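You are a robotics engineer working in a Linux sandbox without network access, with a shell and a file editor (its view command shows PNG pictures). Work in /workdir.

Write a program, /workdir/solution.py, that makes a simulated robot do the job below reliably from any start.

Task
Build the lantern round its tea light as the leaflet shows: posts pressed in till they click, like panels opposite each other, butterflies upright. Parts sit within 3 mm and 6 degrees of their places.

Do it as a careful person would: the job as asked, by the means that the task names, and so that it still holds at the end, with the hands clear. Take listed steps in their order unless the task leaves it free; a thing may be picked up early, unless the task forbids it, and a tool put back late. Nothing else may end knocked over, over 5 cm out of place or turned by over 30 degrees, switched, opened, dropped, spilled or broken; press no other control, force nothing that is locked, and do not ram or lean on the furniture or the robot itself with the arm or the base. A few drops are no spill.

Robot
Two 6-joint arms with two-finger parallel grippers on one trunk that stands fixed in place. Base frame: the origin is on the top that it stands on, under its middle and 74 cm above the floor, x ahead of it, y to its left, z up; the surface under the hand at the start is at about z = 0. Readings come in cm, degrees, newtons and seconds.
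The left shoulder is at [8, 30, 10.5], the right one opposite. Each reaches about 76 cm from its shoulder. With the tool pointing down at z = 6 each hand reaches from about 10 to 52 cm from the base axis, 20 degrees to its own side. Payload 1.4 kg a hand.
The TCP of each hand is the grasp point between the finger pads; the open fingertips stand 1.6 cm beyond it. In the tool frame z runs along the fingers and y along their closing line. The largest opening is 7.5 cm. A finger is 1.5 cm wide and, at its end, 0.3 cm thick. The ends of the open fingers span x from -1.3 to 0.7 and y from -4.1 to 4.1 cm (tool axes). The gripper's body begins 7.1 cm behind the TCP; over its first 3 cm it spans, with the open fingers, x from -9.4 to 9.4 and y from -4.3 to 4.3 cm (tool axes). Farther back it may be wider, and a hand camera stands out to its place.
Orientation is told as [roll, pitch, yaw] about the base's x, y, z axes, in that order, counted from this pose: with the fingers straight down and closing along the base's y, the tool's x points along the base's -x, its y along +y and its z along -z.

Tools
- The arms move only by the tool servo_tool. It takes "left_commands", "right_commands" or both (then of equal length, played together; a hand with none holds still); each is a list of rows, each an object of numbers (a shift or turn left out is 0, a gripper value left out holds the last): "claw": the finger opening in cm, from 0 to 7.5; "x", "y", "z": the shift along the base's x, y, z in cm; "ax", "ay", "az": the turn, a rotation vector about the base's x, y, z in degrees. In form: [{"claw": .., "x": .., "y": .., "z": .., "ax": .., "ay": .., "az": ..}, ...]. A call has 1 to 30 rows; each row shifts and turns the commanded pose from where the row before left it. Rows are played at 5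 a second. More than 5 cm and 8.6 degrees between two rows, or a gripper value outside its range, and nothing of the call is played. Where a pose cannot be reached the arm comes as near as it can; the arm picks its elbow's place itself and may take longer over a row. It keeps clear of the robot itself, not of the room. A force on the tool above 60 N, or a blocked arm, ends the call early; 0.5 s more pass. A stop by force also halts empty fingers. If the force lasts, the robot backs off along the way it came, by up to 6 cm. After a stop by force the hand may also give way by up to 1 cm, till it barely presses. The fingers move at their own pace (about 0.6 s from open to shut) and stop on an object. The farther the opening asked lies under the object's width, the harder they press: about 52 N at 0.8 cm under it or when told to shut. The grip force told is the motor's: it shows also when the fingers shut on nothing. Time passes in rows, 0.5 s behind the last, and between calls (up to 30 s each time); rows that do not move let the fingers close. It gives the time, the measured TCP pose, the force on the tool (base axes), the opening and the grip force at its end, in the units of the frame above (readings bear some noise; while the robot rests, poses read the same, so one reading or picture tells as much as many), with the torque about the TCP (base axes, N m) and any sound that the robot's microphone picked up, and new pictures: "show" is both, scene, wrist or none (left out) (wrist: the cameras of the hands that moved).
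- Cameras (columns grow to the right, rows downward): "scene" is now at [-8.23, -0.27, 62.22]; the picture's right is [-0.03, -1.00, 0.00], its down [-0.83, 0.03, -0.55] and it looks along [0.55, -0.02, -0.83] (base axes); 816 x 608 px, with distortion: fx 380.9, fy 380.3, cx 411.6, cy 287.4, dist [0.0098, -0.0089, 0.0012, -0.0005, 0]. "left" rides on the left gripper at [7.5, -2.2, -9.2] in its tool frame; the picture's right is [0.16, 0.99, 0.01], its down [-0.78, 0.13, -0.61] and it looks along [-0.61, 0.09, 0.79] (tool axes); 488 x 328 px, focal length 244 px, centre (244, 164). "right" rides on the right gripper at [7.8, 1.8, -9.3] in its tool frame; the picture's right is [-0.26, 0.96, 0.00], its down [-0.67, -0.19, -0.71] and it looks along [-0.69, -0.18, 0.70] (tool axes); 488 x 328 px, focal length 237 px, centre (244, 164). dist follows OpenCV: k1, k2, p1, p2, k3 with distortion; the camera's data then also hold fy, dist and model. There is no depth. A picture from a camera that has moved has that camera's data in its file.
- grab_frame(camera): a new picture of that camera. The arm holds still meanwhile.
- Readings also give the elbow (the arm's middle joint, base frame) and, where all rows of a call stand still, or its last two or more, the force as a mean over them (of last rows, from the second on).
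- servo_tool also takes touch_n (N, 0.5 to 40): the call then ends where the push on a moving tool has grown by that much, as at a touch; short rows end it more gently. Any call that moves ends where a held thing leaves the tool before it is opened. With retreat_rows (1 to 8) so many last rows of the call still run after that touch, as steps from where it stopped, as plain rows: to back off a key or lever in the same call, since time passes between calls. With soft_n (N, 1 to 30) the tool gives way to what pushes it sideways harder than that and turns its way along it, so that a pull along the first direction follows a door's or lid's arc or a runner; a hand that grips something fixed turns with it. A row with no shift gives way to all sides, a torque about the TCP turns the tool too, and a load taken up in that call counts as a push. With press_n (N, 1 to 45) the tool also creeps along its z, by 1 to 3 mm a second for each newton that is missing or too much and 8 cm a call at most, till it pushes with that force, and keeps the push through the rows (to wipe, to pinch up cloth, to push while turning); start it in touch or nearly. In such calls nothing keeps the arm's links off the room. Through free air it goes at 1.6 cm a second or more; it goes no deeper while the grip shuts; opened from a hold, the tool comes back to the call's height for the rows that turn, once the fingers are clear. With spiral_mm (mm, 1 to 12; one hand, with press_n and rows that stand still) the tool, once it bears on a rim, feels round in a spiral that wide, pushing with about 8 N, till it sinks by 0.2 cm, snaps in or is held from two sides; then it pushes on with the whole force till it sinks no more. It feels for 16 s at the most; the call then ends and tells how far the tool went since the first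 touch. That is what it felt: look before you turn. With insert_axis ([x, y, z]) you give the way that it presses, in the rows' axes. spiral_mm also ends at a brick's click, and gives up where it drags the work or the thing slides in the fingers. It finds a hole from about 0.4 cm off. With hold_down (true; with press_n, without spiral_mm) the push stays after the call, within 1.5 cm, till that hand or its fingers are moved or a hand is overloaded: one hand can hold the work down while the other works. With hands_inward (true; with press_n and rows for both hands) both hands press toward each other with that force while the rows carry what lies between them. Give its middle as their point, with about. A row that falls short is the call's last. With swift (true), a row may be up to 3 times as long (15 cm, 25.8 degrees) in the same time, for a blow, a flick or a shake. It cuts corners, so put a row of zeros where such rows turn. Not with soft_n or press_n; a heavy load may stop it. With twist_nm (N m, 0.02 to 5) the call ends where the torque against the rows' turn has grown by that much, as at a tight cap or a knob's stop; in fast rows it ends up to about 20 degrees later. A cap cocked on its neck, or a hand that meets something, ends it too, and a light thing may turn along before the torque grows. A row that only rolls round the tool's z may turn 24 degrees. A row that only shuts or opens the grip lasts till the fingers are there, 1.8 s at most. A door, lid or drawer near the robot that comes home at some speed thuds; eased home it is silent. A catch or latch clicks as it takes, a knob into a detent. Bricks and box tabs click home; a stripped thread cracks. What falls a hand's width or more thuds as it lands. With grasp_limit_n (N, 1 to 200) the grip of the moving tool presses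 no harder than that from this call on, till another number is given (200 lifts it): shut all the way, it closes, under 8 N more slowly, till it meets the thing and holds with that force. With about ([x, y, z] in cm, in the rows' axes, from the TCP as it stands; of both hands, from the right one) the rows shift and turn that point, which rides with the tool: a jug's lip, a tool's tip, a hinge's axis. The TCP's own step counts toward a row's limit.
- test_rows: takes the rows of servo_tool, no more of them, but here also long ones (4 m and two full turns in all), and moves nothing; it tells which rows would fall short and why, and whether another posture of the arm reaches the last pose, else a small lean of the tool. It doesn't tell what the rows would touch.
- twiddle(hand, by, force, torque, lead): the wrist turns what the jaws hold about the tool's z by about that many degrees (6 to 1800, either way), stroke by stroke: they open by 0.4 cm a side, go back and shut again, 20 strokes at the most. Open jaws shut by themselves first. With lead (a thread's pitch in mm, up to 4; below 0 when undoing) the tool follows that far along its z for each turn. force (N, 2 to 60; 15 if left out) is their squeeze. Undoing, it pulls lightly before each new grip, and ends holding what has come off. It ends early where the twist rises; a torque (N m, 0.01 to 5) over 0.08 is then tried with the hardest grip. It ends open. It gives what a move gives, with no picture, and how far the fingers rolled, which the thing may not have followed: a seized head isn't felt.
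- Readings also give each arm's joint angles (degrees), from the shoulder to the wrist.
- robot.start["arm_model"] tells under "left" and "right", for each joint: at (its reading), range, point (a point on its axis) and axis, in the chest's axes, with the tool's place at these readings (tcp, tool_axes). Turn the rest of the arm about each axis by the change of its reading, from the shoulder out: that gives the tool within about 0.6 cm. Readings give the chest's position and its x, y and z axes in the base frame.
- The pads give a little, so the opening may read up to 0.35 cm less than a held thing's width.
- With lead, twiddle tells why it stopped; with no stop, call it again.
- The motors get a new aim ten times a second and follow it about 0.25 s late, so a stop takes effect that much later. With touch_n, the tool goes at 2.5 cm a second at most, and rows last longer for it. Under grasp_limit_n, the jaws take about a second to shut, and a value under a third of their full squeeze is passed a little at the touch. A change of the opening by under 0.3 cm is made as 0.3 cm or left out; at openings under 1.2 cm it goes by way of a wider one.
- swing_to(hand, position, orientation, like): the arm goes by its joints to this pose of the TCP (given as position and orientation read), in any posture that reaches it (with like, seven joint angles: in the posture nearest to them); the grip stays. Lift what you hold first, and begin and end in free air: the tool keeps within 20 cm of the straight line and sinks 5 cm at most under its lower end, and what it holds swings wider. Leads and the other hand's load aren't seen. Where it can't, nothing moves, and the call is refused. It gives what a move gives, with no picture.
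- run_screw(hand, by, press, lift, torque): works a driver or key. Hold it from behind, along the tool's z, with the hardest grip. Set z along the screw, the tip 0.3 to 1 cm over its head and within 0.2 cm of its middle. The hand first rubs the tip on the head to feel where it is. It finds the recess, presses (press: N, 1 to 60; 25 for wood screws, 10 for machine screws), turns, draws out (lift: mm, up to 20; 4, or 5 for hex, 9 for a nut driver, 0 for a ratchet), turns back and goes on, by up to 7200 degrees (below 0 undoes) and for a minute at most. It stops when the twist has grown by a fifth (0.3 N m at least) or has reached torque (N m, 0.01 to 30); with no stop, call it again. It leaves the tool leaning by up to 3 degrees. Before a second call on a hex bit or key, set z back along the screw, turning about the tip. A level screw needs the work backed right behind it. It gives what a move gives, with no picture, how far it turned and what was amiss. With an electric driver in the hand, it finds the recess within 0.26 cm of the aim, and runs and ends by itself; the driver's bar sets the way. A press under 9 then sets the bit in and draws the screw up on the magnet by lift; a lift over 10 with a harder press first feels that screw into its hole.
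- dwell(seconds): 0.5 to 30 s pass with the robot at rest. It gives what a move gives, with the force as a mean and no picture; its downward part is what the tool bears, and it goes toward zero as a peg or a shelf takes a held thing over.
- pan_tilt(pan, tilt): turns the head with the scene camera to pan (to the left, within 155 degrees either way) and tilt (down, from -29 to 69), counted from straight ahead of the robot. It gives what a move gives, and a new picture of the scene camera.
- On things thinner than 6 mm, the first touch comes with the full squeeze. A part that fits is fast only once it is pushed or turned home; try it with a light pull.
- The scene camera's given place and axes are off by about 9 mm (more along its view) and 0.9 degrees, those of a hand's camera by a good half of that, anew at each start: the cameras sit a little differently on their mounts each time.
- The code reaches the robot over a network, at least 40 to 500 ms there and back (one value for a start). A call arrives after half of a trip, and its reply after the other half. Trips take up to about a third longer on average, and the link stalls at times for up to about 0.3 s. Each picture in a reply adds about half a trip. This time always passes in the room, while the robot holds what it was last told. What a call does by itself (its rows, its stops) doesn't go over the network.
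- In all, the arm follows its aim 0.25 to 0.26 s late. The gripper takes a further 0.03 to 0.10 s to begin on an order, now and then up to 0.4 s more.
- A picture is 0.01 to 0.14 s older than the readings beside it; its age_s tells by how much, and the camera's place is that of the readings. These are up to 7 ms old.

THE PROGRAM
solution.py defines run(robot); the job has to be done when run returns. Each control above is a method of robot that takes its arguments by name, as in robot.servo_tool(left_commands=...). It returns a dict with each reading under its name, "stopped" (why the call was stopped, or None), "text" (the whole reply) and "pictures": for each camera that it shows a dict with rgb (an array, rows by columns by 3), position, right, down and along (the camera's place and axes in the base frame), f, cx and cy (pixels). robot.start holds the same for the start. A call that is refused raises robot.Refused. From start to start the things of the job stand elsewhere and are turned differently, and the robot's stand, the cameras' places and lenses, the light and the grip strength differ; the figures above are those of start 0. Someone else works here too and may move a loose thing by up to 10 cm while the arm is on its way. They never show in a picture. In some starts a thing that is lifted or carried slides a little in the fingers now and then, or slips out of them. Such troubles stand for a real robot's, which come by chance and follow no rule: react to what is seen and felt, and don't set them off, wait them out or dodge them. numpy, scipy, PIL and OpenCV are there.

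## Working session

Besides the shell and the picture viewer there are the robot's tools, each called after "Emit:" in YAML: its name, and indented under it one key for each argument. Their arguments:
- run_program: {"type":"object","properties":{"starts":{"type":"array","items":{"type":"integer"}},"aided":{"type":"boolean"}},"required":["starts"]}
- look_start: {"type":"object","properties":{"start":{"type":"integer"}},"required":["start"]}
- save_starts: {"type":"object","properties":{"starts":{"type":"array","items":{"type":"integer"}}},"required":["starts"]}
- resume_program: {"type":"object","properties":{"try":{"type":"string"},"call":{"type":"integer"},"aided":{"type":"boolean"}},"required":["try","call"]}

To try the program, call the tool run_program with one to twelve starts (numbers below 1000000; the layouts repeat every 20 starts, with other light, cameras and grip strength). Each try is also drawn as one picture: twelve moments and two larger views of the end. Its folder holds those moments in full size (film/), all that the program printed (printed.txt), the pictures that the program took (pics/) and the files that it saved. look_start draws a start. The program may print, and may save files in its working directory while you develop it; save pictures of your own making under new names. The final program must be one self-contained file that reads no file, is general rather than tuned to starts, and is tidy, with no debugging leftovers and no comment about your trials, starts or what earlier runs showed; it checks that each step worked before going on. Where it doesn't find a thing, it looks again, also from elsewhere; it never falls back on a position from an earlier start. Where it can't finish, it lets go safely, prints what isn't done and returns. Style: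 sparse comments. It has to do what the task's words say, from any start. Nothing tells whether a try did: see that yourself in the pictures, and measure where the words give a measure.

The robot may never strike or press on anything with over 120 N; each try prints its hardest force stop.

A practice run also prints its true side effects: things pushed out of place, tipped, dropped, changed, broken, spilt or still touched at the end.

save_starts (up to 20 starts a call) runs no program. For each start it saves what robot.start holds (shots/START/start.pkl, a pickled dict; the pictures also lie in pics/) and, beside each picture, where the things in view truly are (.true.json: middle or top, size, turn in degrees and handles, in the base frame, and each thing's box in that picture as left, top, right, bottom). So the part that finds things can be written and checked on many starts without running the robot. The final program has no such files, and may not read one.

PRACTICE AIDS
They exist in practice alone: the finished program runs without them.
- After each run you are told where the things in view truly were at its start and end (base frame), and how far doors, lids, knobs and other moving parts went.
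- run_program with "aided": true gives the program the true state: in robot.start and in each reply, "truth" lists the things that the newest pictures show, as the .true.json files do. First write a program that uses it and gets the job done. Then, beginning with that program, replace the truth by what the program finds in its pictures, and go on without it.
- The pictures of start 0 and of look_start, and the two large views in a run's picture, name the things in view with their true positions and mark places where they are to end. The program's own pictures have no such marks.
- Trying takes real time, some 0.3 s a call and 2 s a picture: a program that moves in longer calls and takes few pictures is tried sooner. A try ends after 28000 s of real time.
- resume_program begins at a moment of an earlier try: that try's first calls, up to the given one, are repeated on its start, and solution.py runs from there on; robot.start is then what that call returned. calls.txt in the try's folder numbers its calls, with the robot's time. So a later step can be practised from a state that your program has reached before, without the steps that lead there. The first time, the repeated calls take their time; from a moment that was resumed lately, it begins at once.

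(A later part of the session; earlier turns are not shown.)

```bash
cd /workdir && sed -n 620,1120p solution.py
```

```text
        hold = np.r_[spread, [0.4] * len(sights)] ** -2.0
        bleed = np.zeros(len(sights))
        for reach in reaches:
            rows, misses = [], []
            for k, s in enumerate(sights):
                s.match(x, reach)
                r = s.misses(x)
                J = np.zeros((len(r), len(hold)))
                for i in range(n):
                    J[:, i] = (s.misses(x + 1e-3 * np.eye(n)[i]) - r) / 1e-3
                J[:, n + k] = s.image.ndim == 2
                rows.append(J)
                misses.append(r)
            J, r0 = np.vstack(rows), np.concatenate(misses)
            weight = np.concatenate([s.weight for s in sights])
            step = np.r_[np.zeros(n), bleed]
            for width in (0.8, 0.6, 0.45, 0.35):
                r = r0 + J @ step
                w = 3 * weight / (1 + (r / (width * reach)) ** 2) ** 2
                H = (J.T * w) @ J + np.diag(hold)
                step -= np.linalg.solve(H, (J.T * w) @ r + hold * (step + np.r_[x - start, 0 * bleed]))
            x, bleed = x + step[:n], step[n:]
        good = (weight > 0) & (np.abs(r0 + J @ step) < 0.8)
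        self.x, self.cover = x, np.linalg.inv(H)[:n, :n]
        self.count, self.share = int(good.sum()), good.sum() / (len(good) + 3)


def best_fit(fits):
    return max(fits, key=lambda fit: fit.share)


# ---------------------------------------------------------------- the things of the kit

BASE_TOP, SOCKET = 1.41, 3.64
POST_LENGTH, POST_HALF = 9.6, 0.648
PEG_LENGTH, PEG_HALF = 0.89, 0.36
POST_TOP = BASE_TOP + POST_LENGTH - PEG_LENGTH
PANEL_HALF = np.array([3.3, 0.1, 4.125])
EAVES, KNOB = 4.52, 0.95
PAD = np.array([-0.25, 0, 0.5])
TIP = np.array([0, 0, 1.6])


def quartered(edges):
    return np.vstack([apply(turned(yaw), edges) for yaw in (0, 90, 180, 270)])


def pinch(at, lean, pad=PAD):
    """The tool's pose in which this point of its fingers is at that place."""
    return tool_pose(at, 0, lean) @ shift(-pad)


def poised(grip):
    """The grip, drawn back to just above the part."""
    return shift(Z * (2.5 - grip[2, 3])) @ grip


class Thing:
    """A rigid thing at pose T, k times its nominal size, with the parts that stand in it.

    Its solids are boxes (middle, half sizes). It is searched for at its turns, in steps of one cell;
    spread tells how far (3 shifts, 3 turns) a fit may then move it.
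    """

    solids = ()
    turns, cell = (0,), 0.2
    spread = (0.5, 0.5, 0.002, 0.01, 0.01, 4)

    def __init__(self, T, k=1.0):
        self.T, self.k = T, k
        self.parts = []

    def edges(self, eye):
        """Pairs of a picture's feature and the edges that show in it, in the thing's frame."""
        return []

    def marks(self, eye):
        """Pairs of a feature and of points (brighter, darker) that tell the thing from afar."""
        marks = []
        for feature, edges in self.edges(eye):
            pairs = []
            for a, b, c in edges:
                across = unit(c - a - unit(b - a) * ((c - a) @ unit(b - a))) * 1.6 * self.cell
                n = min(8, int(norm(b - a) / (5 * self.cell)) + 1)
                pairs += [[p + across, p - across] for p in np.linspace(a, b, 2 * n + 1)[1::2]]
            marks.append((feature, np.array(pairs)))
        return marks

    def boxes(self, margin=0.0, T=None):
        T = self.T if T is None else T
        return [(T @ shift(np.multiply(at, self.k)), np.multiply(half, self.k) + margin) for at, half in self.solids]

    def move(self, T):
        for part in self.parts:
            part.T = T @ inv(self.T) @ part.T
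        self.T = T

    def scan(self, view, span, turns=None, count=1, T=None, tilts=((0, 0),)):
        """Slides and turns the thing about T; gives the best scores with their poses."""
        T, turns = self.T if T is None else T, turns or self.turns
        poses = [pose(rot([*tilt, 0]) @ rot(Z * turn) @ T[:3, :3], T[:3, 3]) for turn in turns for tilt in tilts]
        marks = [[(feature, pair) for feature, pairs in self.marks(apply(inv(P), view.eye) / self.k)
                  for pair in apply(P, pairs * self.k) - T[:3, 3]] for P in poses]
        n = int(span / self.cell)
        rim = 2 + int(max(np.abs(pair[:, :2]).max() for row in marks for _, pair in row) / self.cell)
        cells = np.stack(np.mgrid[-n - rim:n + rim + 1, -n - rim:n + rim + 1], -1) @ [X, Y]

        @lru_cache(None)
        def plane(feature, level):
            uv = view.project(T[:3, 3] + (cells + Z * level) * self.cell)
            clear = view.inside(uv) & (sample(view.hidden, uv) < 0.5)
            return np.where(clear, sample(getattr(view, feature), uv), np.nan)

        def patch(feature, offset):
            i, j, level = np.round(offset / self.cell).astype(int)
            return plane(feature, level)[rim + i:rim + i + 2 * n + 1, rim + j:rim + j + 2 * n + 1]

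        scores = np.zeros((len(poses), 2 * n + 1, 2 * n + 1), np.float32)
        for index, row in enumerate(marks):
            for feature, (bright, dark) in row:
                step = np.nan_to_num(patch(feature, bright) - patch(feature, dark), copy=False)
                scores[index] += step / (np.abs(step) + 20)
            scores[index] /= len(row)
        best, found = scores.max(0), []
        for _ in range(count):
            i, j = np.unravel_index(np.argmax(best), best.shape)
            found.append((best[i, j], shift(cells[rim + i, rim + j] * self.cell) @ poses[scores[:, i, j].argmax()]))
            cv2.circle(best, (int(j), int(i)), 12, -1, -1)
        return found

    def fit(self, views, T, hiding=(), spread=None, reaches=(4, 3, 2, 1.5, 1.5), pivot=(0, 0, 0), scaling=1e-5):
        """Draws the thing's edges, begun at T, onto the pictures; the result holds the pose T and size k."""
        def place(x):
            return T @ shift(pivot) @ pose(rot(x[3:6]), x[:3]) @ inv(shift(pivot))

        def hiders(x):
            own = [box for part in self.parts for box in part.boxes(-0.03, place(x) @ inv(self.T) @ part.T)]
            return [*hiding, *self.boxes(-0.08, place(x)), *own]

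        sights = [Sight(view, lambda x, edges=edges: apply(place(x), edges * x[6]), getattr(view, feature), hiders)
                  for view in views for feature, edges in self.edges(apply(inv(T), view.eye) / self.k)]
        fit = Fit(sights, np.r_[np.zeros(6), self.k], [*(spread or self.spread), scaling], reaches)
        fit.T, fit.k = place(fit.x), fit.x[6]
        return fit


class Leaflet(Thing):
    name = "leaflet"
    turns, cell, likely = range(-40, 41, 2), 0.5, 0.42
    LEAN = pose(rot(Y * 29.5), 0)
    RIM = [[0, 20.2, 14], [0, 20.2, 0], [0, 0, 0], [0, -20.2, 0], [0, -20.2, 14]]

    def edges(self, eye):
        edges = apply(self.LEAN, outline(self.RIM)[:4])
        return [("blue", edges), ("grey", edges)]

    def boxes(self, margin=0.0, T=None):
        return [((self.T if T is None else T) @ self.LEAN @ shift([5, 0, 15]), np.array([5, 22, 15]) + margin)]


class Lantern(Thing):
    name = "base"
    solids = [([0, 0, BASE_TOP / 2], [5, 5, BASE_TOP / 2])]
    turns, level, likely = range(-44, 46, 4), 0, 0.3

    def edges(self, eye):
        posts = [inv(self.T) @ part.T for part in self.parts if isinstance(part, Post)]
        sockets = [outline(CORNERS * 0.39 + corner * SOCKET + Z * BASE_TOP, -1) for corner in CORNERS
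                   if all(corner @ T[:3, 3] < SOCKET for T in posts)]
        edges = [("pale", np.vstack([outline(CORNERS * 5 + Z * BASE_TOP), *sockets]))]
        if eye[2] > POST_TOP + 7:
            edges += [("blue", apply(pose(T[:3, :3], T[:3, 3] / self.k), Post.TOP)) for T in posts]
        return edges

    def mimics(self, thing, T):
        """Whether what looks like a fallen post at T is only the bright strip along the base's rim."""
        ends = apply(inv(self.T) @ T, np.outer([4.4, -4.4], X) * self.k)[:, :2]
        return isinstance(thing, LyingPost) and norm(np.abs(ends) - 4.4 * self.k).max() < 0.9


class Rack(Thing):
    name = "rack"
    solids = [([0, 0, 0.6], [6.72, 8.44, 0.6]), ([-2.32, 0, 1.7], [3.9, 6.7, 0.5])]
    turns, cell, level, likely = range(0, 360, 4), 0.3, 0, 0.42
    ROWS = (-6.05, -2.02, 2.02, 6.05)

    def edges(self, eye):
        return [("wood", silhouette(eye, block(*self.solids[0])))]

    def rows(self, kind):
        if not self.parts:
            return self.ROWS
        return [(inv(self.T) @ part.T)[1, 3] / self.k for part in self.parts if isinstance(part, kind)]

    def marks(self, eye):
        dyed = [[[x, y, 8.8], [4.56, y + x / 4, 1.2]] for y in self.rows(Panel) for x in (-5.1, -3.2, -1.4, 0.5)]
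        tops = [[[4.56, y, 9.96], [4.56 + x, y, 9.96]] for y in self.rows(Post) for x in (-1.2, 1.2)]
        stocked = [(feature, np.array(pairs)) for feature, pairs in (("dyed", dyed), ("blue", tops)) if pairs]
        return super().marks(eye) + stocked

    def came_along(self, before, after, hiding):
        """Whether it has kept its place in the picture, rather than on the mat, while the camera rose."""
        points = apply(self.T, box_points([9, 11, 0], 0.4) + Z * 1.5)
        sunk = apply(before.T @ inv(after.T), points)
        clear = np.all([before.shows(p) & ~behind(before.eye, p, hiding) for p in (points, sunk)], 0)
        was = sample(before.wood, before.project(points))
        carried, stayed = (np.abs(sample(after.wood, before.project(p)) - was) @ clear for p in (points, sunk))
        return carried < 1.3 * stayed

    def stock(self, view):
        """Notes its posts and panels; the two most teal of these are the butterfly panels."""
        slots = [self.T @ shift(np.array([-2.32, y, 9.3]) * self.k) for y in self.ROWS]
        band = np.linspace([-2.4, 0, -0.8], [2.4, 0, -0.8], 15)
        slots.sort(key=lambda T: np.median(sample(view.tint[..., 0], view.project(apply(T, band)))))
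        self.parts = [Panel(T, self.k, colour) for T, colour in zip(slots, ("purple", "purple", "teal", "teal"))]
        self.parts += [Post(self.T @ shift(np.array([4.56, y, 9.96]) * self.k), self.k) for y in self.ROWS]


class Part(Thing):
    """A thing to be built in; T is at the middle of its top.

    It meets its seat's mouth at rise above the seat, is dipped in by dip, and is in once it has sunk by bite.
    It is aimed within leeway, and may be off by slides in the fingers and by play in its seat.
    While it is held, the camera looks at its cue, or past it through windows (shares of the picture's width).
    """

    likeness, lookalikes = (0, 90, 180, 270), (0,)
    span, tilts, reaches, needed = 1.3, ((0, 0),), (4, 3, 2, 1.5, 1.5), 0.6
    squeeze, lift, glides, slants = 200, 2.5, (0,), (0,)
    cue, windows, afar = np.zeros(3), (), 30
    leeway = (0.04, 0.04, 0.1, 0.4, 0.4, 0.4)
    ASKEW = (0.5, 0.5, 0.2, 4, 4, 4)

    def __init__(self, T, k):
        super().__init__(T, k)
        self.sighting = self.origin = self.lying = None
        self.clicked, self.missed = False, np.inf

    @property
    def foot(self):
        return shift(-Z * self.height * self.k)

    @property
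    def alike(self):
        """The turns of its frame that leave it as it is."""
        return [turned(yaw) for yaw in self.likeness]

    @property
    def righted(self):
        """Its pose once the fingers have closed on it."""
        return self.T

    def stops(self, grip):
        """The tool's poses just above it, and round it."""
        return pose(self.righted[:3, :3], self.T[:3, 3]) @ poised(grip), self.righted @ grip

    def leaning(self, slant):
        """The turn of its frame that tips it sideways on its foot."""
        return self.foot @ pose(rot(X * slant), 0) @ inv(self.foot)

    def outline(self):
        return np.vstack([apply(T, box_points(half, 1.6)) for T, half in self.boxes(T=np.eye(4))])

    def held(self):
        """The model by which the hand's camera sees it between the fingers."""
        return self

    def pad(self, view, T):
        return apply(inv(T) @ view.tool, PAD)

    def swung(self, view, T):
        pad = self.pad(view, T)
        return [T @ shift(pad) @ pose(rot(Y * angle), 0) @ shift(-pad) for angle in range(-15, 16)]

    def slips(self, view):
        """Groups of poses that it may have slipped to, each after how much better they must fit to be believed."""
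        return [(0.025, [T @ shift([slant * slide, 0, slide]) for T in self.swung(view, self.T)
                         for slide in np.arange(-2.1, 0.5, 0.15) for slant in (-0.25, 0, 0.25)])]

    def in_hand(self, view, hiding):
        """Fits it as it hangs between the pads, where it may have slid or swung from T."""
        def fitted(T):
            return self.fit([view], T, hiding, self.slides, pivot=self.pad(view, T))

        sights = [Sight(view, lambda T, edges=edges: apply(T, edges * self.k), blur(getattr(view, feature), 1.2))
                  for feature, edges in self.edges(apply(inv(self.T), view.eye) / self.k)]
        for sight in sights:
            sight.lay(self.T)
        best = fitted(self.T)
        for doubt, poses in self.slips(view):
            if best.share + doubt < 1:
                poses.sort(key=lambda T: -sum(sight.support(T).sum() for sight in sights))
                moved = best_fit(map(fitted, poses[:3]))
                best = moved if moved.share > best.share + doubt else best
        return best

    def convinces(self, fit, view):
        return fit.share > self.needed and fit.count >= 15

    def plausible(self, view, T, hiding):
        """Whether a place that the search has turned up is worth a closer look."""
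        return True

    def spot(self, view, span, hiding):
        """Finds the part near where it is thought to be; tells whether it did."""
        likeliest = self.scan(view, span, tilts=self.tilts)[0][1]
        starts = [likeliest @ turned(yaw) for yaw in self.lookalikes] + [self.T]
        fit = best_fit(self.fit([view], T, hiding, reaches=self.reaches) for T in starts)
        if not self.convinces(fit, view):
            return False
        self.T = min((fit.T @ turn for turn in self.alike), key=lambda T: norm(gap(T, self.T)))
        return True

    def confirm(self, view, hiding):
        """Tells whether the part is still where it was seen; with that earlier view, its distance is measured too."""
        before = self.T[:3, 3]
        if not self.spot(view, 1.3, hiding):
            return False
        if self.sighting:
            ray = unit(self.T[:3, 3] - view.eye)
            slant, off = np.cross([ray, before - self.T[:3, 3]], unit(before - self.sighting.eye))
            crossing = shift(ray * (slant @ off) / (slant @ slant + 0.01)) @ self.T
            fit = self.fit([self.sighting, view], crossing, hiding, (0.5, 0.5, 0.6, *self.spread[3:]), self.reaches)
            self.sighting = view
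            if fit.share > 0.65:
                self.T = fit.T
        return True


class Post(Part):
    name = "post"
    solids = [([0, 0, -POST_LENGTH / 2], [POST_HALF, POST_HALF, POST_LENGTH / 2])]
    turns, cell, level, likely = range(0, 90, 9), 0.07, POST_LENGTH, 0.66
    spread, reaches = (0.3, 0.3, 0.002, 0.01, 0.01, 6), (2.5, 2, 1.5, 1.5)
    height, width, opening, lift = POST_LENGTH, 1.28, 2.8, 4.0
    rise, dip, bite = PEG_LENGTH, 0.45, 0.25
    cue = -Z * 11
    leeway = (0.035, 0.035, 0.1, 0.6, 0.6, 0.8)
    play = (0.2, 0.2, 0.05, 0.01, 0.01, 3)
    TOP = quartered([[[0.64, 0.27, 0], [0.64, 0.64, 0], [0.3, 0.3, 0]],
                     [[0.27, 0.64, 0], [0.64, 0.64, 0], [0.3, 0.3, 0]],
                     [[0.3, 0.27, 0], [0.64, 0.27, 0], [0.6, 0.6, 0]],
                     [[0.27, 0.3, 0], [0.27, 0.64, 0], [0.6, 0.6, 0]],
                     [[0.3, -0.27, 0], [0.3, 0.27, 0], [0, 0, 0]]])

    def edges(self, eye):
        return [("blue", self.TOP)] + (self.flanks(eye) if self.sighting else [])

    def marks(self, eye):
        return super().marks(eye)[:1]

    def flanks(self, eye):
        edges = silhouette(eye, block(-Z * 3.5, [POST_HALF, POST_HALF, 3.5]))
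        return [("colour", edges[edges[:, 0, 2] != edges[:, 1, 2]])]

    def confirm(self, view, hiding):
        flanks = PostFlanks(self.T, self.k)
        return super().confirm(view, hiding) or flanks.fit([view], self.T, hiding, reaches=(1.5,)).share > 0.6

    def held(self):
        return HeldPost(self.T, self.k)

    def fallen(self):
        return LyingPost(self)

    def grips(self):
        """Poses of the tool in the part's frame, each after its cost."""
        return [(abs(lean - 15) / 15 + (3 - depth) / 1.5, pinch(-Z * depth, lean))
                for lean in (5, 15, 22, 30, 38) for depth in (3, 2.2)]


class PostFlanks(Post):
    spread = (0.03, 0.03, 0.002, 0.3, 0.3, 0.5)

    def edges(self, eye):
        return self.flanks(eye)


class HeldPost(Post):
    solids = ()
    slides = (0.05, 0.04, 0.02, 0.4, 0.5, 0.5)

    def edges(self, eye):
        o, p, end, neck = POST_HALF, PEG_HALF, -POST_LENGTH, PEG_LENGTH - POST_LENGTH
        back = -X if abs(eye[1]) > 1.5 * o else Z
        lines = [([o, o, neck] + 1.3 * back, [o, o, neck], Y), ([o, o, neck], [o, p + 0.1, neck], -Z),
                 ([p, p, end] + 0.4 * back, [p, p, end], Y), ([p, p, end], [p, -p, end], -Z),
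                 ([p, -p, end], [p, -p, end + 0.4], -Y), ([o, -0.26, neck], [o, -o, neck], -Z),
                 ([o, -o, neck], [o, -o, neck + 1.5], -Y)]
        rounded = np.array([[a, b, a + 0.1 * out] for a, b, out in lines]) - X * 0.05
        return [("pale", rounded * [*np.sign(eye[:2]), 1])]

    def slide(self, view):
        """How far it has slid up from T, told by where the dark line of its groove ends."""
        near = np.sign(apply(inv(self.T), view.eye))
        z = np.arange(self.pad(view, self.T)[2] - 1.5, 2, 0.02)
        lines = [[POST_HALF * near[0], y * near[1], 0] for y in (-0.42, 0.02, 0.42)] + z[:, None, None] * Z
        light = sample(view.light, view.project(apply(self.T, lines * self.k)))
        groove = np.clip(light[:, ::2] - light[:, 1:2], -0.1, 0.1).mean(1)
        return z[np.argmax(np.cumsum(groove - 0.04))] * self.k + 0.04

    def slips(self, view):
        return [(0.2, self.swung(view, self.T))]


class Panel(Part):
    """It may enter its grooves at a slant; where the hand has no room to follow, it glides down the last of them."""

    solids, likeness = [(-Z * PANEL_HALF, PANEL_HALF)], (0, 180)
    turns, cell = range(-8, 9, 2), 0.1
    spread = (0.3, 0.3, 0.002, 3, 0.01, 3)
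    height, width, opening, lift = 2 * PANEL_HALF[2], 0.2, 2.3, 4.2
    rise, dip, bite = POST_TOP - BASE_TOP, 0.7, 0.5
    glides, slants = (0, 0.7, 1.4, 2.1, 2.8, 3.5), (0, 2, -2, 4, -4, 6, -6, 8, -8)
    cue = np.array([-3.6, 0, -8.9])
    play = (0.04, 0.2, 0.3, 1, 0.3, 2)
    RIM = np.vstack([s * np.array([[3.3, 0, 3.9], [3.08, 0, 4.125], [-3.08, 0, 4.125], [-3.3, 0, 3.9]])
                     for s in (1, -1)]) - Z * PANEL_HALF

    def __init__(self, T, k, colour):
        super().__init__(T, k)
        self.colour, self.name = colour, colour + " panel"

    @property
    def righted(self):
        """It may lean in its slot, and would wedge there if it were drawn out so."""
        x, y, z = apply(self.T, -Z * 7.7 * self.k)
        return upright([x, y, self.T[2, 3]], heading(self.T)) if self.T[2, 2] > 0.99 and z < 2.2 else self.T

    def edges(self, eye):
        return [(self.colour, silhouette(eye, np.vstack([self.RIM + Y * 0.1, self.RIM - Y * 0.1])))]

    def held(self):
        return HeldPanel(self.T, self.k, self.colour)

    def fallen(self):
        return LyingPanel(self)

    def grips(self):
        return [(abs(lean - 10) / 15 + abs(depth - 3.2) / 2 + abs(along) / 3, pinch([along, 0, -depth], lean))
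                for lean, depth, along in product((2, 10, 16, 22, 29, 36, 44), (2.2, 3.2, 4.4), (-2.2, -1.2, 0))]


class HeldPanel(Panel):
    """Seen edge-on, its face mirrors the surroundings; the near rim and its bright upper chamfer stand out."""

    solids = ()
    slides = (0.07, 0.04, 0.2, 0.4, 0.3, 0.5)

    def edges(self, eye):
        foot, knee, top = self.RIM[[7, 0, 1]] * [np.sign(eye[0]), 1, 1]
        sides = [[foot + Y * y, knee + Y * y, foot] for y in (0.1, -0.1)]
        tip, *chamfer = [[a + Y * 0.1, a - Y * 0.1, b] for a, b in ((foot, knee), (knee, top), (top, knee))]
        return super().edges(eye) + [(self.colour, np.array(sides + [tip] * 16)), ("blue", np.array(chamfer * 5))]

    def slips(self, view):
        """With its foot hidden in the grooves, it is apt to look swung."""
        slid = [self.T @ shift(Z * z) for z in np.arange(-2.4, 1.5, 0.06)]
        dipped = (self.T @ self.foot)[2, 3] < POST_TOP * self.k - 0.2
        return [(0.025, slid), (0.15 if dipped else 0.05, [swung for T in slid for swung in self.swung(view, T)])]


class TeaLight(Part):
    name = "tea light"
    solids, likeness = [([0, 0, -0.75], [1.5, 1.5, 0.75])], range(0, 360, 6)
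    level, likely, span = 2.5, 0.58, 3
    spread = (0.5, 0.5, 0.6, 0.01, 0.01, 0.01)
    height, width, opening, squeeze = 1.5, 3.6, 5.2, 8
    rise, dip, bite = 0.5, 0.4, 0.12
    windows, afar = (0.5,), 16
    leeway = (0.05, 0.05, 0.12, 1, 1, 5)
    slides = (0.1, 0.04, 0.1, 0.4, 2, 0.01)
    play = (0.2, 0.2, 0.2, 0.01, 0.01, 3)
    RIM = outline(circle(1.79, -0.07, 20))

    def edges(self, eye):
        return [("blue", self.RIM)]

    def marks(self, eye):
        rim = super().marks(eye)[0][1]
        wall = [[0.5 * p * [1, 1, 0], p] for p in circle(1.8, -0.8) if unit(p[:2]) @ unit(eye[:2]) > 0.3]
        return [("blue", rim), ("grey", rim[::2]), ("pale", np.vstack([rim * [[0.4], [1.05]], wall, wall]))]

    def convinces(self, fit, view):
        """From close by, the dark wick tells it from the base's empty ring, and that it is the right way up."""
        middle = sample(view.light, view.project(apply(fit.T, box_points([0.45, 0.45, 0], 0.06))))
        far = norm((view.tool - fit.T)[:3, 3]) > 4.5
        return super().convinces(fit, view) and (far or np.median(middle) - middle.min() > 0.045)

    def held(self):
        return ShadedTeaLight(self.T, self.k)

    def grips(self):
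        return [(abs(lean - 3) / 8, pinch(-Z * self.k, lean, TIP))
                for lean in (-37, -31, -24, -16, -7, 3, 12, 22, 30, 35, 39, 42)]


class ShadedTeaLight(TeaLight):
    def edges(self, eye):
        return [("colour", self.RIM)]
```

```bash
cd /workdir && sed -n 1120,1620p solution.py
```

```text
class Roof(Part):
    name = "roof"
    solids = [([0, 0, -4.93], [4.71, 4.71, 0.42]), ([0, 0, -4], [3.1, 3.1, 0.55]),
              ([0, 0, -2.9], [1.44, 1.44, 0.53]), ([0, 0, -1.1], [0.95, 0.95, 1.1])]
    turns, level, likely, span = range(0, 90, 6), 6.36, 0.42, 3
    tilts = [(a, b) for a in range(-10, 11, 5) for b in range(-10, 11, 5) if a * a + b * b < 150]
    spread, reaches = (0.5, 0.5, 0.7, 4, 4, 4), (7, 5, 4, 3, 2, 1.5)
    height, width, opening = 5.36, 1.85, 3.8
    rise, dip, bite = 0.74, 0.55, 0.33
    windows = (0.15, 0.85)
    leeway = (0.04, 0.04, 0.12, 0.5, 0.5, 0.5)
    slides = (0.2, 0.1, 0.2, 2, 3, 2)
    play = spread
    SLOPE = unit([3.265, 0, -2.15])
    DOTS = np.array([[2.59, y, 1.396 - EAVES] for y in (-1.15, 0, 1.15)])

    def edges(self, eye):
        eaves, top, ring = CORNERS * 4.71 - Z * EAVES, CORNERS * 1.445 + Z * (2.15 - EAVES), circle(0.25, 0, 8)
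        dots = np.vstack([outline(dot + ring[:, :1] * self.SLOPE + ring[:, 1:2] * Y, -1) for dot in self.DOTS])
        frame = np.vstack([outline(eaves), outline(top), np.stack([eaves, top, 0 * top], 1)])
        return [("colour", frame), ("pale", quartered(dots))]

    def marks(self, eye):
        side = unit(np.cross(eye, Z))
        disc = circle(1, 0, 12)[:, :2] @ [side, unit(np.cross(eye, side))]
        knob = np.stack([0.45 * disc, 1.45 * disc], 1) - Z * KNOB
        eaves = quartered([[[4.1, y, 0.4 - EAVES], [5.5, y, -EAVES]] for y in (-3.3, -1.1, 1.1, 3.3)])
        dots = quartered([[dot + 0.65 * s * self.SLOPE, dot] for dot in self.DOTS for s in (1, -1)])
        marks = [("teal", knob), ("pale", knob[:, ::-1]), ("grey", eaves)]
        return marks + [("pale", dots)] if norm(eye) < 45 else marks

    def grips(self):
        return [(abs(lean - 10) / 10, pinch(-Z * KNOB * self.k, lean)) for lean in (-8, 2, 10, 18, 27, 36)]


class Lying(Part):
    """A part that has fallen over; z is normal to its upper face, and x points to its top."""

    likeness, lookalikes = (0,), (0, 180)
    turns, cell = range(0, 180, 6), 0.25
    spread, reaches = (0.6, 0.6, 0.8, 10, 10, 6), (8, 6, 4, 3, 2, 1.5)

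    def __init__(self, part):
        super().__init__(shift(part.T[:3, 3]), part.k)
        self.part, self.name, self.origin = part, "fallen " + part.name, self.T

    @property
    def standing(self):
        """The part's own frame in this one."""
        return pose(self.AXES, np.array([self.part.height / 2, 0, -self.height / 2]) * self.k)

    def grips(self):
        return [(abs(lean) / 12 + (x + 2.9), upright([x, 0, 0.3 - self.height], yaw) @ pinch([0, 0, 0], lean, TIP))
                for lean, x, yaw in product((-20, -10, 0, 10, 20, 30), (-2.9, -2.2, -1.5, 0.5, 2.8), (0, 180))]

    def odd_grips(self, boxes):
        """Grips that only serve to get it out from among the boxes."""
        return []


class LyingPost(Lying):
    solids = [(-Z * POST_HALF, [POST_LENGTH / 2, POST_HALF, POST_HALF])]
    level, likely, needed = 2.3, 0.4, 0.8
    tilts = [(0, 0), (12, 0), (-12, 0), (0, 12), (0, -12)]
    spread = (0.6, 0.6, 0.8, 2, 8, 6)
    height, width, opening = 2 * POST_HALF, Post.width, 3.1
    topward = np.zeros(3)
    AXES = np.array([-Z, Y, X]).T
    ENDS = np.array([[[[s * x, y, 0] for y in (-0.45, 0, 0.45)] for x in np.linspace(4.05, 4.6, 6)] for s in (1, -1)])

    def edges(self, eye):
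        end, neck = POST_LENGTH / 2, PEG_LENGTH - POST_LENGTH / 2
        face = outline([[neck, -POST_HALF, 0], [end, -POST_HALF, 0], [end, POST_HALF, 0], [neck, POST_HALF, 0]])[:3]
        peg = outline([[neck, PEG_HALF, 0], [-end, PEG_HALF, 0], [-end, -PEG_HALF, 0], [neck, -PEG_HALF, 0]])[:3]
        return [("blue", np.vstack([face, face[1:2], face[1:2]] + [peg + Z * (PEG_HALF - POST_HALF)] * 3))]

    def marks(self, eye):
        sides = [[[x, 0.4 * s, 0], [x, 1.3 * s, -0.6]] for x in np.linspace(-4, 4, 6) for s in (1, -1)]
        ends = [[[4.3 * s, y, 0], [5.6 * s, y, -0.6]] for y in (-0.3, 0.3) for s in (1, -1)]
        return [(feature, np.array(sides + ends)) for feature in ("blue", "grey")]

    def odd_grips(self, boxes):
        """Rolled and skewed ones; fingers that close askew turn it, and that takes room."""
        grips = []
        for x, skew in product((-3.2, 0, 4), (0, 25, -25)):
            at = upright(X * x, skew)
            hemmed = max(0, -clearance(apply(self.T @ at @ shift(-X * x), self.outline()), boxes).min())
            for lean, roll, yaw in product(range(-30, 31, 15), (0, 14, -14, 26, -26), (0, 180)):
                tips = at @ pose(rot(X * roll) @ rot(Z * yaw), Z * (0.3 + abs(roll) / 50 - self.height))
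                effort = np.abs([lean / 15, roll / 10, skew / 12, x / 3, 10 * hemmed]).sum()
                grips.append((effort, tips @ pinch([0, 0, 0], lean, TIP)))
        return grips

    def plausible(self, view, T, hiding):
        fits = [self.fit([view], T @ turned(yaw), hiding, reaches=self.reaches) for yaw in self.lookalikes]
        return self.convinces(best_fit(fits), view)

    def spot(self, view, span, hiding):
        """Its peg is bright in the middle, and its grooved top at the sides; the latest views count the most."""
        found = super().spot(view, span, hiding)
        ends = apply(self.T, self.ENDS * self.k)
        if found and view.shows(ends).all() and not behind(view.eye, ends.reshape(-1, 3), hiding).any():
            top, peg = sample(view.light, view.project(ends)).mean(1) @ [1, -2, 1]
            self.topward = 0.7 * self.topward + (top - peg) * self.T[:3, 0]
        if self.topward @ self.T[:3, 0] < 0:
            self.T = self.T @ turned(180)
        return found


class LyingPanel(Lying):
    solids = [(-Z * 0.1, PANEL_HALF[[2, 0, 1]])]
    level, likely = 1.2, 0.45
    tilts = [(a, b) for a in range(-51, 52, 17) for b in range(-51, 52, 17) if a * a + b * b < 3000]
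    height, width, opening, squeeze = 0.2, 2 * PANEL_HALF[0], 7.5, 15
    AXES = np.array([Y, Z, X]).T
    DOTS = np.array([[x, 0.78 * n, 0] for x in (3.3, -3.3) for n in range(-3, 4)])
    WINGS = [outline(circle(radius, 0) + [x, y, 0])[:8] * [1, s, 1]
             for x, y, radius in ((1.55, 1.72, 0.8), (-1.5, 1.36, 0.6)) for s in (1, -1)]

    def __init__(self, part):
        super().__init__(part)
        self.likeness, self.motif = ((0,), self.WINGS) if part.colour == "teal" else ((0, 180), [])

    def edges(self, eye):
        white = [outline(circle(0.17, 0, 4) + dot) for dot in self.DOTS] + self.motif
        return [(self.part.colour, outline(CORNERS * PANEL_HALF[[2, 0, 1]])), ("pale", np.vstack(white))]

    def marks(self, eye):
        rim = np.array([[3.7, y, 0] for y in (-2.4, 0, 2.4)] + [[x, 2.9, 0] for x in (-3, -1, 1, 3)])
        rim = np.stack([rim, rim + np.array([X] * 3 + [Y] * 4)], 1)
        motif = np.array([[[2.7, 2.6 * s, 0], [1.45, 1.45 * s, 0]] for s in (1, -1)])
        dots = np.stack([self.DOTS, self.DOTS * [0.86, 1, 1]], 1)
        marks = [(self.part.colour, np.vstack([rim, -rim, motif, -motif]))]
        return marks + [("pale", dots[::2])] if norm(eye) < 28 else marks


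# ---------------------------------------------------------------- moving an arm

MAST = [([0, 0, 0], [5.7, 5.7, 4]), ([0, 0, 0], [4, 4, 11]), ([-8, 0, 30], [10, 4, 36])]


class Failed(Exception):
    """A step that did not work."""


@lru_cache(None)
def hand_points(*openings):
    points = []
    for z in (1.6, 1.0, 0.4, -0.3, -1.1, -2, -3, -4.2, -5.6):
        back = -0.45 - 0.87 * (1.6 - z)
        thick = np.interp(z, [-5, -1.24, 1.6], [2.3, 0.73, 0.28])
        points += [[x, s * (opening / 2 + y), z] for x in np.linspace(back, 0.55, 2 + int(-back))
                   for y in (0, thick) for s in (1, -1) for opening in openings]
    return np.vstack([points, box_points([9.4, 4.3, 0], 1.5) - Z * 7.1,
                      box_points([10.2, 5, 1.2], 3.5) + [0.8, 0, -11.3]])


class Arm:
    """Drives one arm by its joints, allowing for their friction."""

    DRAG = np.array([0.35, 0.75, 0.9, 0.7, 0.7, 0.7])
    BREAKAWAY = np.array([1.2, 1.7, 1.9, 1.2, 1.0, 1.3])
    YIELD = np.array([0.45, 0.8, 0.8, 0.45, 0.45, 0.45])
    STIFFNESS = np.array([80.0, 80, 80, 10, 10, 10])
    SUBSETS = (np.arange(1, 64)[:, None] >> np.arange(6)) % 2 > 0

    def __init__(self, robot, hand, mat):
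        self.robot, self.hand, self.side, self.mat = robot, hand, SIDE[hand], mat
        read = read_pose(robot.start, hand)
        self.view = self.lens = View(robot.grab_frame(camera=hand)["pictures"][hand])
        self.model = Calibration(self.side, inv(read) @ self.lens.told)
        self.q = self.aim = inverse(self.side, read)
        self.lead = np.outer([-1, 1], self.DRAG)
        self.breakaway = np.outer([1, 1], self.BREAKAWAY)
        self.claw = 7.5
        self.load = np.zeros((0, 3))
        self.offers = None
        self.drift = np.inf
        self.refused = []
        self.heard = ""
        self.note(robot.start)

    @property
    def tool(self):
        return self.model.tool(self.q)

    @property
    def parking(self):
        return self.model.stand @ tool_pose([26, 44 * self.side, 17], 30 * self.side, 12)

    @property
    def parked(self):
        return self.model.joints(self.parking)

    @property
    def mast(self):
        return [(self.model.stand @ shift(at), half) for at, half in MAST]

    @property
    def clicked(self):
        return "snap" in self.heard or "click" in self.heard

    @property
    def slack(self):
        """The command that leaves every joint where it is."""
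        return self.q + self.lead.mean(0)

    def bearing(self, point):
        return np.degrees(np.arctan2(point[1] - 30 * self.side, point[0] - 6))

    def rates(self, point, q=None):
        """How a point of the tool moves and turns with each joint."""
        q = self.q if q is None else q
        return (carry(self.model.tool(q)[:3, :3] @ point) @ np.kron(np.eye(2), self.model.stand[:3, :3])
                @ jacobian(self.side, q + self.model.x[:6]))

    def frames(self, points, margin):
        """Whether points given in the tool's frame fall within the hand camera's picture."""
        self.lens.T = self.model.mount
        return self.lens.inside(self.lens.project(points), margin).all()

    def note(self, reply, way=()):
        q = inverse(self.side, read_pose(reply, self.hand))
        q = np.delete(reply[self.hand + "_joint angles"], 2) if q is None else q
        for step in np.diff([self.q, *way[:-1], q], axis=0):
            self.model.moved(step)
        self.q, self.reply = q, reply
        self.opening = reply[self.hand + "_opening"]
        self.force = np.array(reply.get(self.hand + "_mean force", reply[self.hand + "_force"]))
        self.heard += reply["text"].lower()

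    def play(self, aims, way=(), **options):
        """Plays joint commands, a row each (more where one is too long); tells whether all ran."""
        rows, steps = [], []
        for a, b in zip([self.aim, *aims], aims):
            g = gap(forward(self.side, b), forward(self.side, a))
            n = int(max(norm(g[:3]) / 4.5, norm(g[3:]) / 8)) + 1
            between = np.linspace(a, b, n + 1)
            for p, q in zip(between, between[1:]):
                g = gap(forward(self.side, q), forward(self.side, p))
                rows.append(dict(zip(("x", "y", "z", "ax", "ay", "az", "claw"), map(float, [*g, self.claw]))))
                steps.append(q)
        for k in range(0, len(rows), 30):
            reply = self.robot.servo_tool(**{self.hand + "_commands": rows[k:k + 30]}, **options)
            short = re.search(r"out of reach.*?row (\d+)", reply["text"])
            if reply["stopped"] or short:
                self.note(reply)
                self.aim = self.q if reply["stopped"] else [self.aim, *steps[k:]][int(short[1]) - 1]
                self.refused += [self.q] * bool(short)
                self.drift = np.inf
                return False
            self.aim = steps[k:k + 30][-1]
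            self.drift += 1
        self.note(reply, way)
        return True

    def follow(self, way):
        """Goes through the joint angles, each joint's command leading by what its friction takes."""
        way = np.array(way)
        speed = np.diff([self.q, *way], axis=0)
        sense = np.clip(speed / 0.05, -1, 1) * (np.ptp([self.q, *way], axis=0) > 0.25)
        aims = way + self.lead.mean(0) + sense * np.diff(self.lead, axis=0)[0] / 2
        if not self.play([*aims, aims[-1]], way):
            return False
        last = speed[-4:]
        for j in np.nonzero((np.abs(last.sum(0)) > 1.5) & (np.abs(sense[-4:].mean(0)) > 0.99))[0]:
            k = int(last[-1, j] > 0)
            self.lead[k, j] += 0.3 * np.clip(self.aim[j] - self.q[j] - self.lead[k, j], -0.5, 0.5)
        return True

    def anchor(self):
        """Resets the robot's command, which drifts from aim call by call; for free air only."""
        T = forward(self.side, self.aim)
        angles = Rotation.from_matrix(T[:3, :3] @ DOWN).as_euler("xyz", degrees=True)
        with suppress(self.robot.Refused):
            self.note(self.robot.swing_to(hand=self.hand, position=T[:3, 3].tolist(), orientation=angles.tolist(),
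                                          like=np.insert(self.aim, 2, 0).tolist()))
            self.drift = 0

    def room(self, q, boxes, openings=(), laden=True):
        """The least distance between the boxes and the arm with its load."""
        places, _, T = chain(self.side, q + self.model.x[:6])
        hand = np.vstack([hand_points(*openings or [round(max(self.opening, self.claw), 1)])] + [self.load] * laden)
        points = apply(T, hand)
        limbs = np.vstack([np.linspace(places[2], places[3], 7), places[4], apply(T, [-4.4, 0, -12.5])])
        far = clearance(apply(self.model.stand, np.vstack([points, limbs])), boxes)
        far[len(points):] -= 4.5
        trunk = np.vstack([np.linspace(places[1], places[2], 12)[:-2], places[0] - Z * 3, places[0] - Z * 8])
        body, camera = points[hand[:, 0] < 1.5], apply(T, self.model.told_mount[:3, 3] + [0.3, 0, -2.8])
        return min(far.min(), norm(body[:, None] - trunk).min() - 5.7, norm(camera - trunk).min() - 6.9)

    def boxes(self, q=None, opening=None):
        q, half = self.q if q is None else q, (self.opening if opening is None else opening) / 2
        places, turns, T = chain(self.side, q + self.model.offsets(q))
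        boxes = [(T @ shift([0.5, 0, -10]), [10, 4.5, 3]), (T @ shift([-4.4, 0, -15]), [3.5, 3.5, 5]),
                 (T @ pose(rot(Y * 41), [-2.7, 0, -3.3]), [1.5, half + 0.8, 5.2]),
                 (T @ shift([-1.5, 0, -4.8]), [2.1, half + 2.3, 2.4]), (shift(places[0] - Z * 3), [4.3, 4.3, 7.5])]
        for a, b in zip(places[1:4], places[2:5]):
            axes = np.array([unit(b - a), turns[1], np.cross(unit(b - a), turns[1])]).T
            boxes.append((pose(axes, (a + b) / 2), [norm(b - a) / 2 + 3, 4, 5]))
        return [(self.model.stand @ T, np.add(half, 0.5)) for T, half in boxes]

    def spaced(self, stops):
        way = []
        for a, b in zip(stops, stops[1:]):
            g = np.abs(jacobian(self.side, (a + b) / 2) @ (b - a))
            n = int(max(norm(g[:3]) / 2.0, norm(g[3:]) / 6, np.abs(b - a).max() / 6)) + 1
            way += list(np.linspace(a, b, n + 1)[1:])
        return way

    def route(self, goal, boxes):
        """The shortest of some raised and drawn-in ways that keeps clear of the boxes."""
        ends = [self.room(q, boxes) for q in (self.q, goal)]
        tips = [forward(self.side, q)[:3, 3] for q in (self.q, goal)]
        lifts = [[0, -up - back, 1.2 * back, min(up, 18) * bool(len(self.load)) - 0.3 * back, 0, 0]
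                 for up in (0, 6, 13, 22, 34) for back in (0, 12, 25, -15)]
        raised = [np.minimum(q + np.array(lifts), np.maximum(q, HIGH - 2.5)) for q in (self.q, goal)]
        ways = [[self.q, a, b, goal] for a, b in product(*raised)]
        ways.sort(key=lambda w: np.abs(np.diff(w, axis=0))[:, 1:3].sum() + norm(w[1] - w[0]) + norm(w[3] - w[2]))
        best = (-99.0, None)
        for stops in ways:
            if min(map(joint_room, stops[1:3])) < min(2, joint_room(self.q), joint_room(goal)):
                continue
            way, worst = self.spaced([q for q, p in zip(stops, [None] + stops) if p is None or norm(q - p) > 0]), 0.0
            for q in way:
                tip = forward(self.side, q)[:3, 3]
                need = min(2.0, *(end - 0.3 + 0.1 * norm(tip - p) for end, p in zip(ends, tips)))
                worst = min(worst, self.room(q, boxes) - need)
                if worst < best[0]:
                    break
            if worst >= 0:
                return way
            best = max(best, (worst, way), key=first)
        if best[0] < -1.0:
            raise Failed(f"the {self.hand} arm has no clear way")
        return best[1]

    def reach(self, T):
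        q = None if T is None else self.model.joints(T)
        if joint_room(q) < 0.5:
            raise Failed(f"a pose is out of the {self.hand} arm's reach")
        return q

    def travel(self, T, boxes):
        if self.drift > 20:
            self.anchor()
        goal = self.reach(T)
        way = [self.q] + self.route(goal, boxes)
        easing = [goal + (way[-2] - goal) * share for share in (0.45, 0.15, 0)]
        if not self.follow(way[1:-1] + easing):
            raise Failed(f"the {self.hand} arm was stopped on its way")

    def line(self, T, step=0.6):
        start = self.tool
        g = gap(T, start)
        n = int(max(norm(g[:3]) / step, norm(g[3:]) / 3)) + 2
        offset = self.q - self.reach(start) if joint_room(self.q) > 1 else 0
        return self.follow([self.reach(nudge(start, g * k / n)) + offset for k in range(1, n + 1)])

    def rise(self, height):
        """Goes straight up, or by the shoulder alone where the wrist cannot follow; tells whether it went straight."""
        higher = shift(Z * height) @ self.tool
        straight = joint_room(self.model.joints(higher)) > 1
        if straight:
            self.line(higher)
        else:
            angle = min(height / abs(self.rates(np.zeros(3))[2, 1]), 5, self.q[1] - LOW[1] - 2)
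            self.follow(np.linspace(self.q, self.q - np.eye(6)[1] * angle, 5)[1:])
        return straight

    def tap(self, dq):
        """Moves joints by a fraction of a degree, with a brief push that just breaks them loose."""
        before, rest, at = self.q, self.slack, ((dq > 0).astype(int), np.arange(6))
        dq = np.clip(dq, -0.8, 0.8)
        push = np.sign(dq) * self.breakaway[at] + dq / self.YIELD
        if not self.play([rest, rest + push, rest + dq, rest + dq]):
            return False
        went = (self.q - before) * np.sign(dq)
        short = np.where(went < 0.025, np.abs(dq) + 0.08, np.abs(dq) - went) * (dq != 0)
        self.breakaway[at] = np.clip(self.breakaway[at] + 0.5 * short / self.YIELD, 0.4, 3.0)
        return True

    def trim(self, T, point, leeway):
        """Taps till the tool's point is as at T, within the leeway (3 shifts, 3 turns)."""
        def expected_miss(dq):
            scatter = 0.08 * self.YIELD * (dq != 0) + 0.15 * np.abs(dq)
            return np.sum((miss - J @ dq) ** 2) + np.sum((J * scatter) ** 2)

        for _ in range(14):
            miss = gap(T @ shift(point), self.tool @ shift(point)) / leeway
            J = self.rates(point) / np.array(leeway)[:, None]
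            plans = [np.linalg.solve((J * s).T @ (J * s) + 0.3 * np.eye(6), (J * s).T @ miss) for s in self.SUBSETS]
            if np.abs(miss).max() < 1 or not self.tap(min(plans, key=expected_miss)):
                return

    def nod(self, angles):
        """Moves the shoulder alone, so that friction holds the other joints exactly where they are."""
        rest = self.slack
        return self.play([rest + np.eye(6)[1] * angle for angle in angles])

    def beyond(self, q, point, force):
        """The command with which the tool's point, held up at q, pushes straight down with that force."""
        torque = -np.degrees(self.rates(point, q)[2]) / 100 * force
        return q + self.lead.mean(0) + np.degrees(torque / self.STIFFNESS)

    def hampered(self, T, point):
        """How far a hard push at T would take the command beyond what the robot allows."""
        aim = self.beyond(self.model.joints(T), point, 48)
        return max(0, 0.5 - self.room(aim, self.mast, [1], False), -joint_room(aim) / 3)

    def bear(self, q, point, force):
        aim = np.clip(q - self.q + self.beyond(self.q, point, force), LOW + 0.3, HIGH - 0.3)
        return self.play([*np.linspace(self.aim, aim, 4)[1:], aim, aim])

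    def relax(self):
        self.play(list(np.linspace(self.aim, self.slack, 4)[1:]))

    def grip(self, opening, force=200):
        self.claw = opening
        self.play([self.slack] * 7, grasp_limit_n=force)

    def look(self, landmark=None):
        self.play([self.slack], show="wrist")
        view = self.view = View(self.reply["pictures"][self.hand])
        if not self.model.ready and not len(self.load):
            self.model.see_fingers(view, self.opening)
        view.T, view.tool = self.model.mount, np.eye(4)
        view.hidden = hand_mask(view, self.opening)
        self.model.place(view, self.q, self.mat, landmark)
        return view


# ---------------------------------------------------------------- knowing the bench

MIDDLE = np.array([28.0, 0, 0])
TABLE = (shift([25, 0, -5]), np.array([100, 100, 5]))
TOUCH = (1.2, 1.8, 2.3, 2.3)


def above(boxes, level):
    """The boxes that stand out over the table and over this level."""
    return [(T, half) for T, half in boxes if T[2, 3] + np.abs(T[2, :3]) @ half > max(level, 0.1)]


class Bench:
    """Where the things are, and the ways to look at them."""

    def __init__(self, robot):
        self.robot, self.things, self.close_ups = robot, [], []
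        self.lantern, self.rack, self.tea_light, self.roof = (
            kind(np.eye(4), 1.0) for kind in (Lantern, Rack, TeaLight, Roof))
        self.busy = self.held = None
        self.hold = np.eye(4)
        view = View(robot.grab_frame(camera="scene")["pictures"]["scene"])
        for pan, tilt in ((0, 56), (12, 62), (-12, 50), (0, 66)):
            grid = Grid(view)
            self.mat = upright([0, 0, 0], grid.heading())
            found = grid.locate(inv(self.mat) @ view.T)
            if found:
                break
            view = View(robot.pan_tilt(pan=pan, tilt=tilt)["pictures"]["scene"])
        else:
            raise Failed("the cutting mat is not to be seen")
        view.T, self.first_view = self.mat @ found[0], view
        self.arms = [Arm(robot, hand, self.mat) for hand in SIDE]

    def overview(self):
        view = View(self.robot.grab_frame(camera="scene")["pictures"]["scene"])
        view.T = self.first_view.T
        return view

    def boxes(self, but=None, margin=0.0):
        things = [thing for whole in self.things if whole is not but for thing in (whole, *whole.parts)]
        return [box for thing in things if thing is not but for box in thing.boxes(margin)]

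    def obstacles(self, arm, but=None, later=False):
        """What the arm has to keep clear of, now or later, once the other one is parked."""
        other = self.other(arm)
        return [*self.boxes(but), *other.boxes(other.parked if later or other is self.busy else None), *arm.mast, TABLE]

    def standing(self, margin):
        return [box for whole in self.things for part in whole.parts for box in part.boxes(margin)]

    def forget(self, part):
        for group in (self.things, self.rack.parts, self.lantern.parts):
            if part in group:
                group.remove(part)

    @property
    def free_arms(self):
        return [self.busy] if self.held else [arm for arm in self.arms if not arm.offers]

    def other(self, arm):
        return self.arms[arm is self.arms[0]]

    def park(self, arm):
        if norm(gap(arm.parking, arm.tool)[:3]) > 3 and not arm.offers:
            arm.travel(arm.parking, self.obstacles(arm))
```

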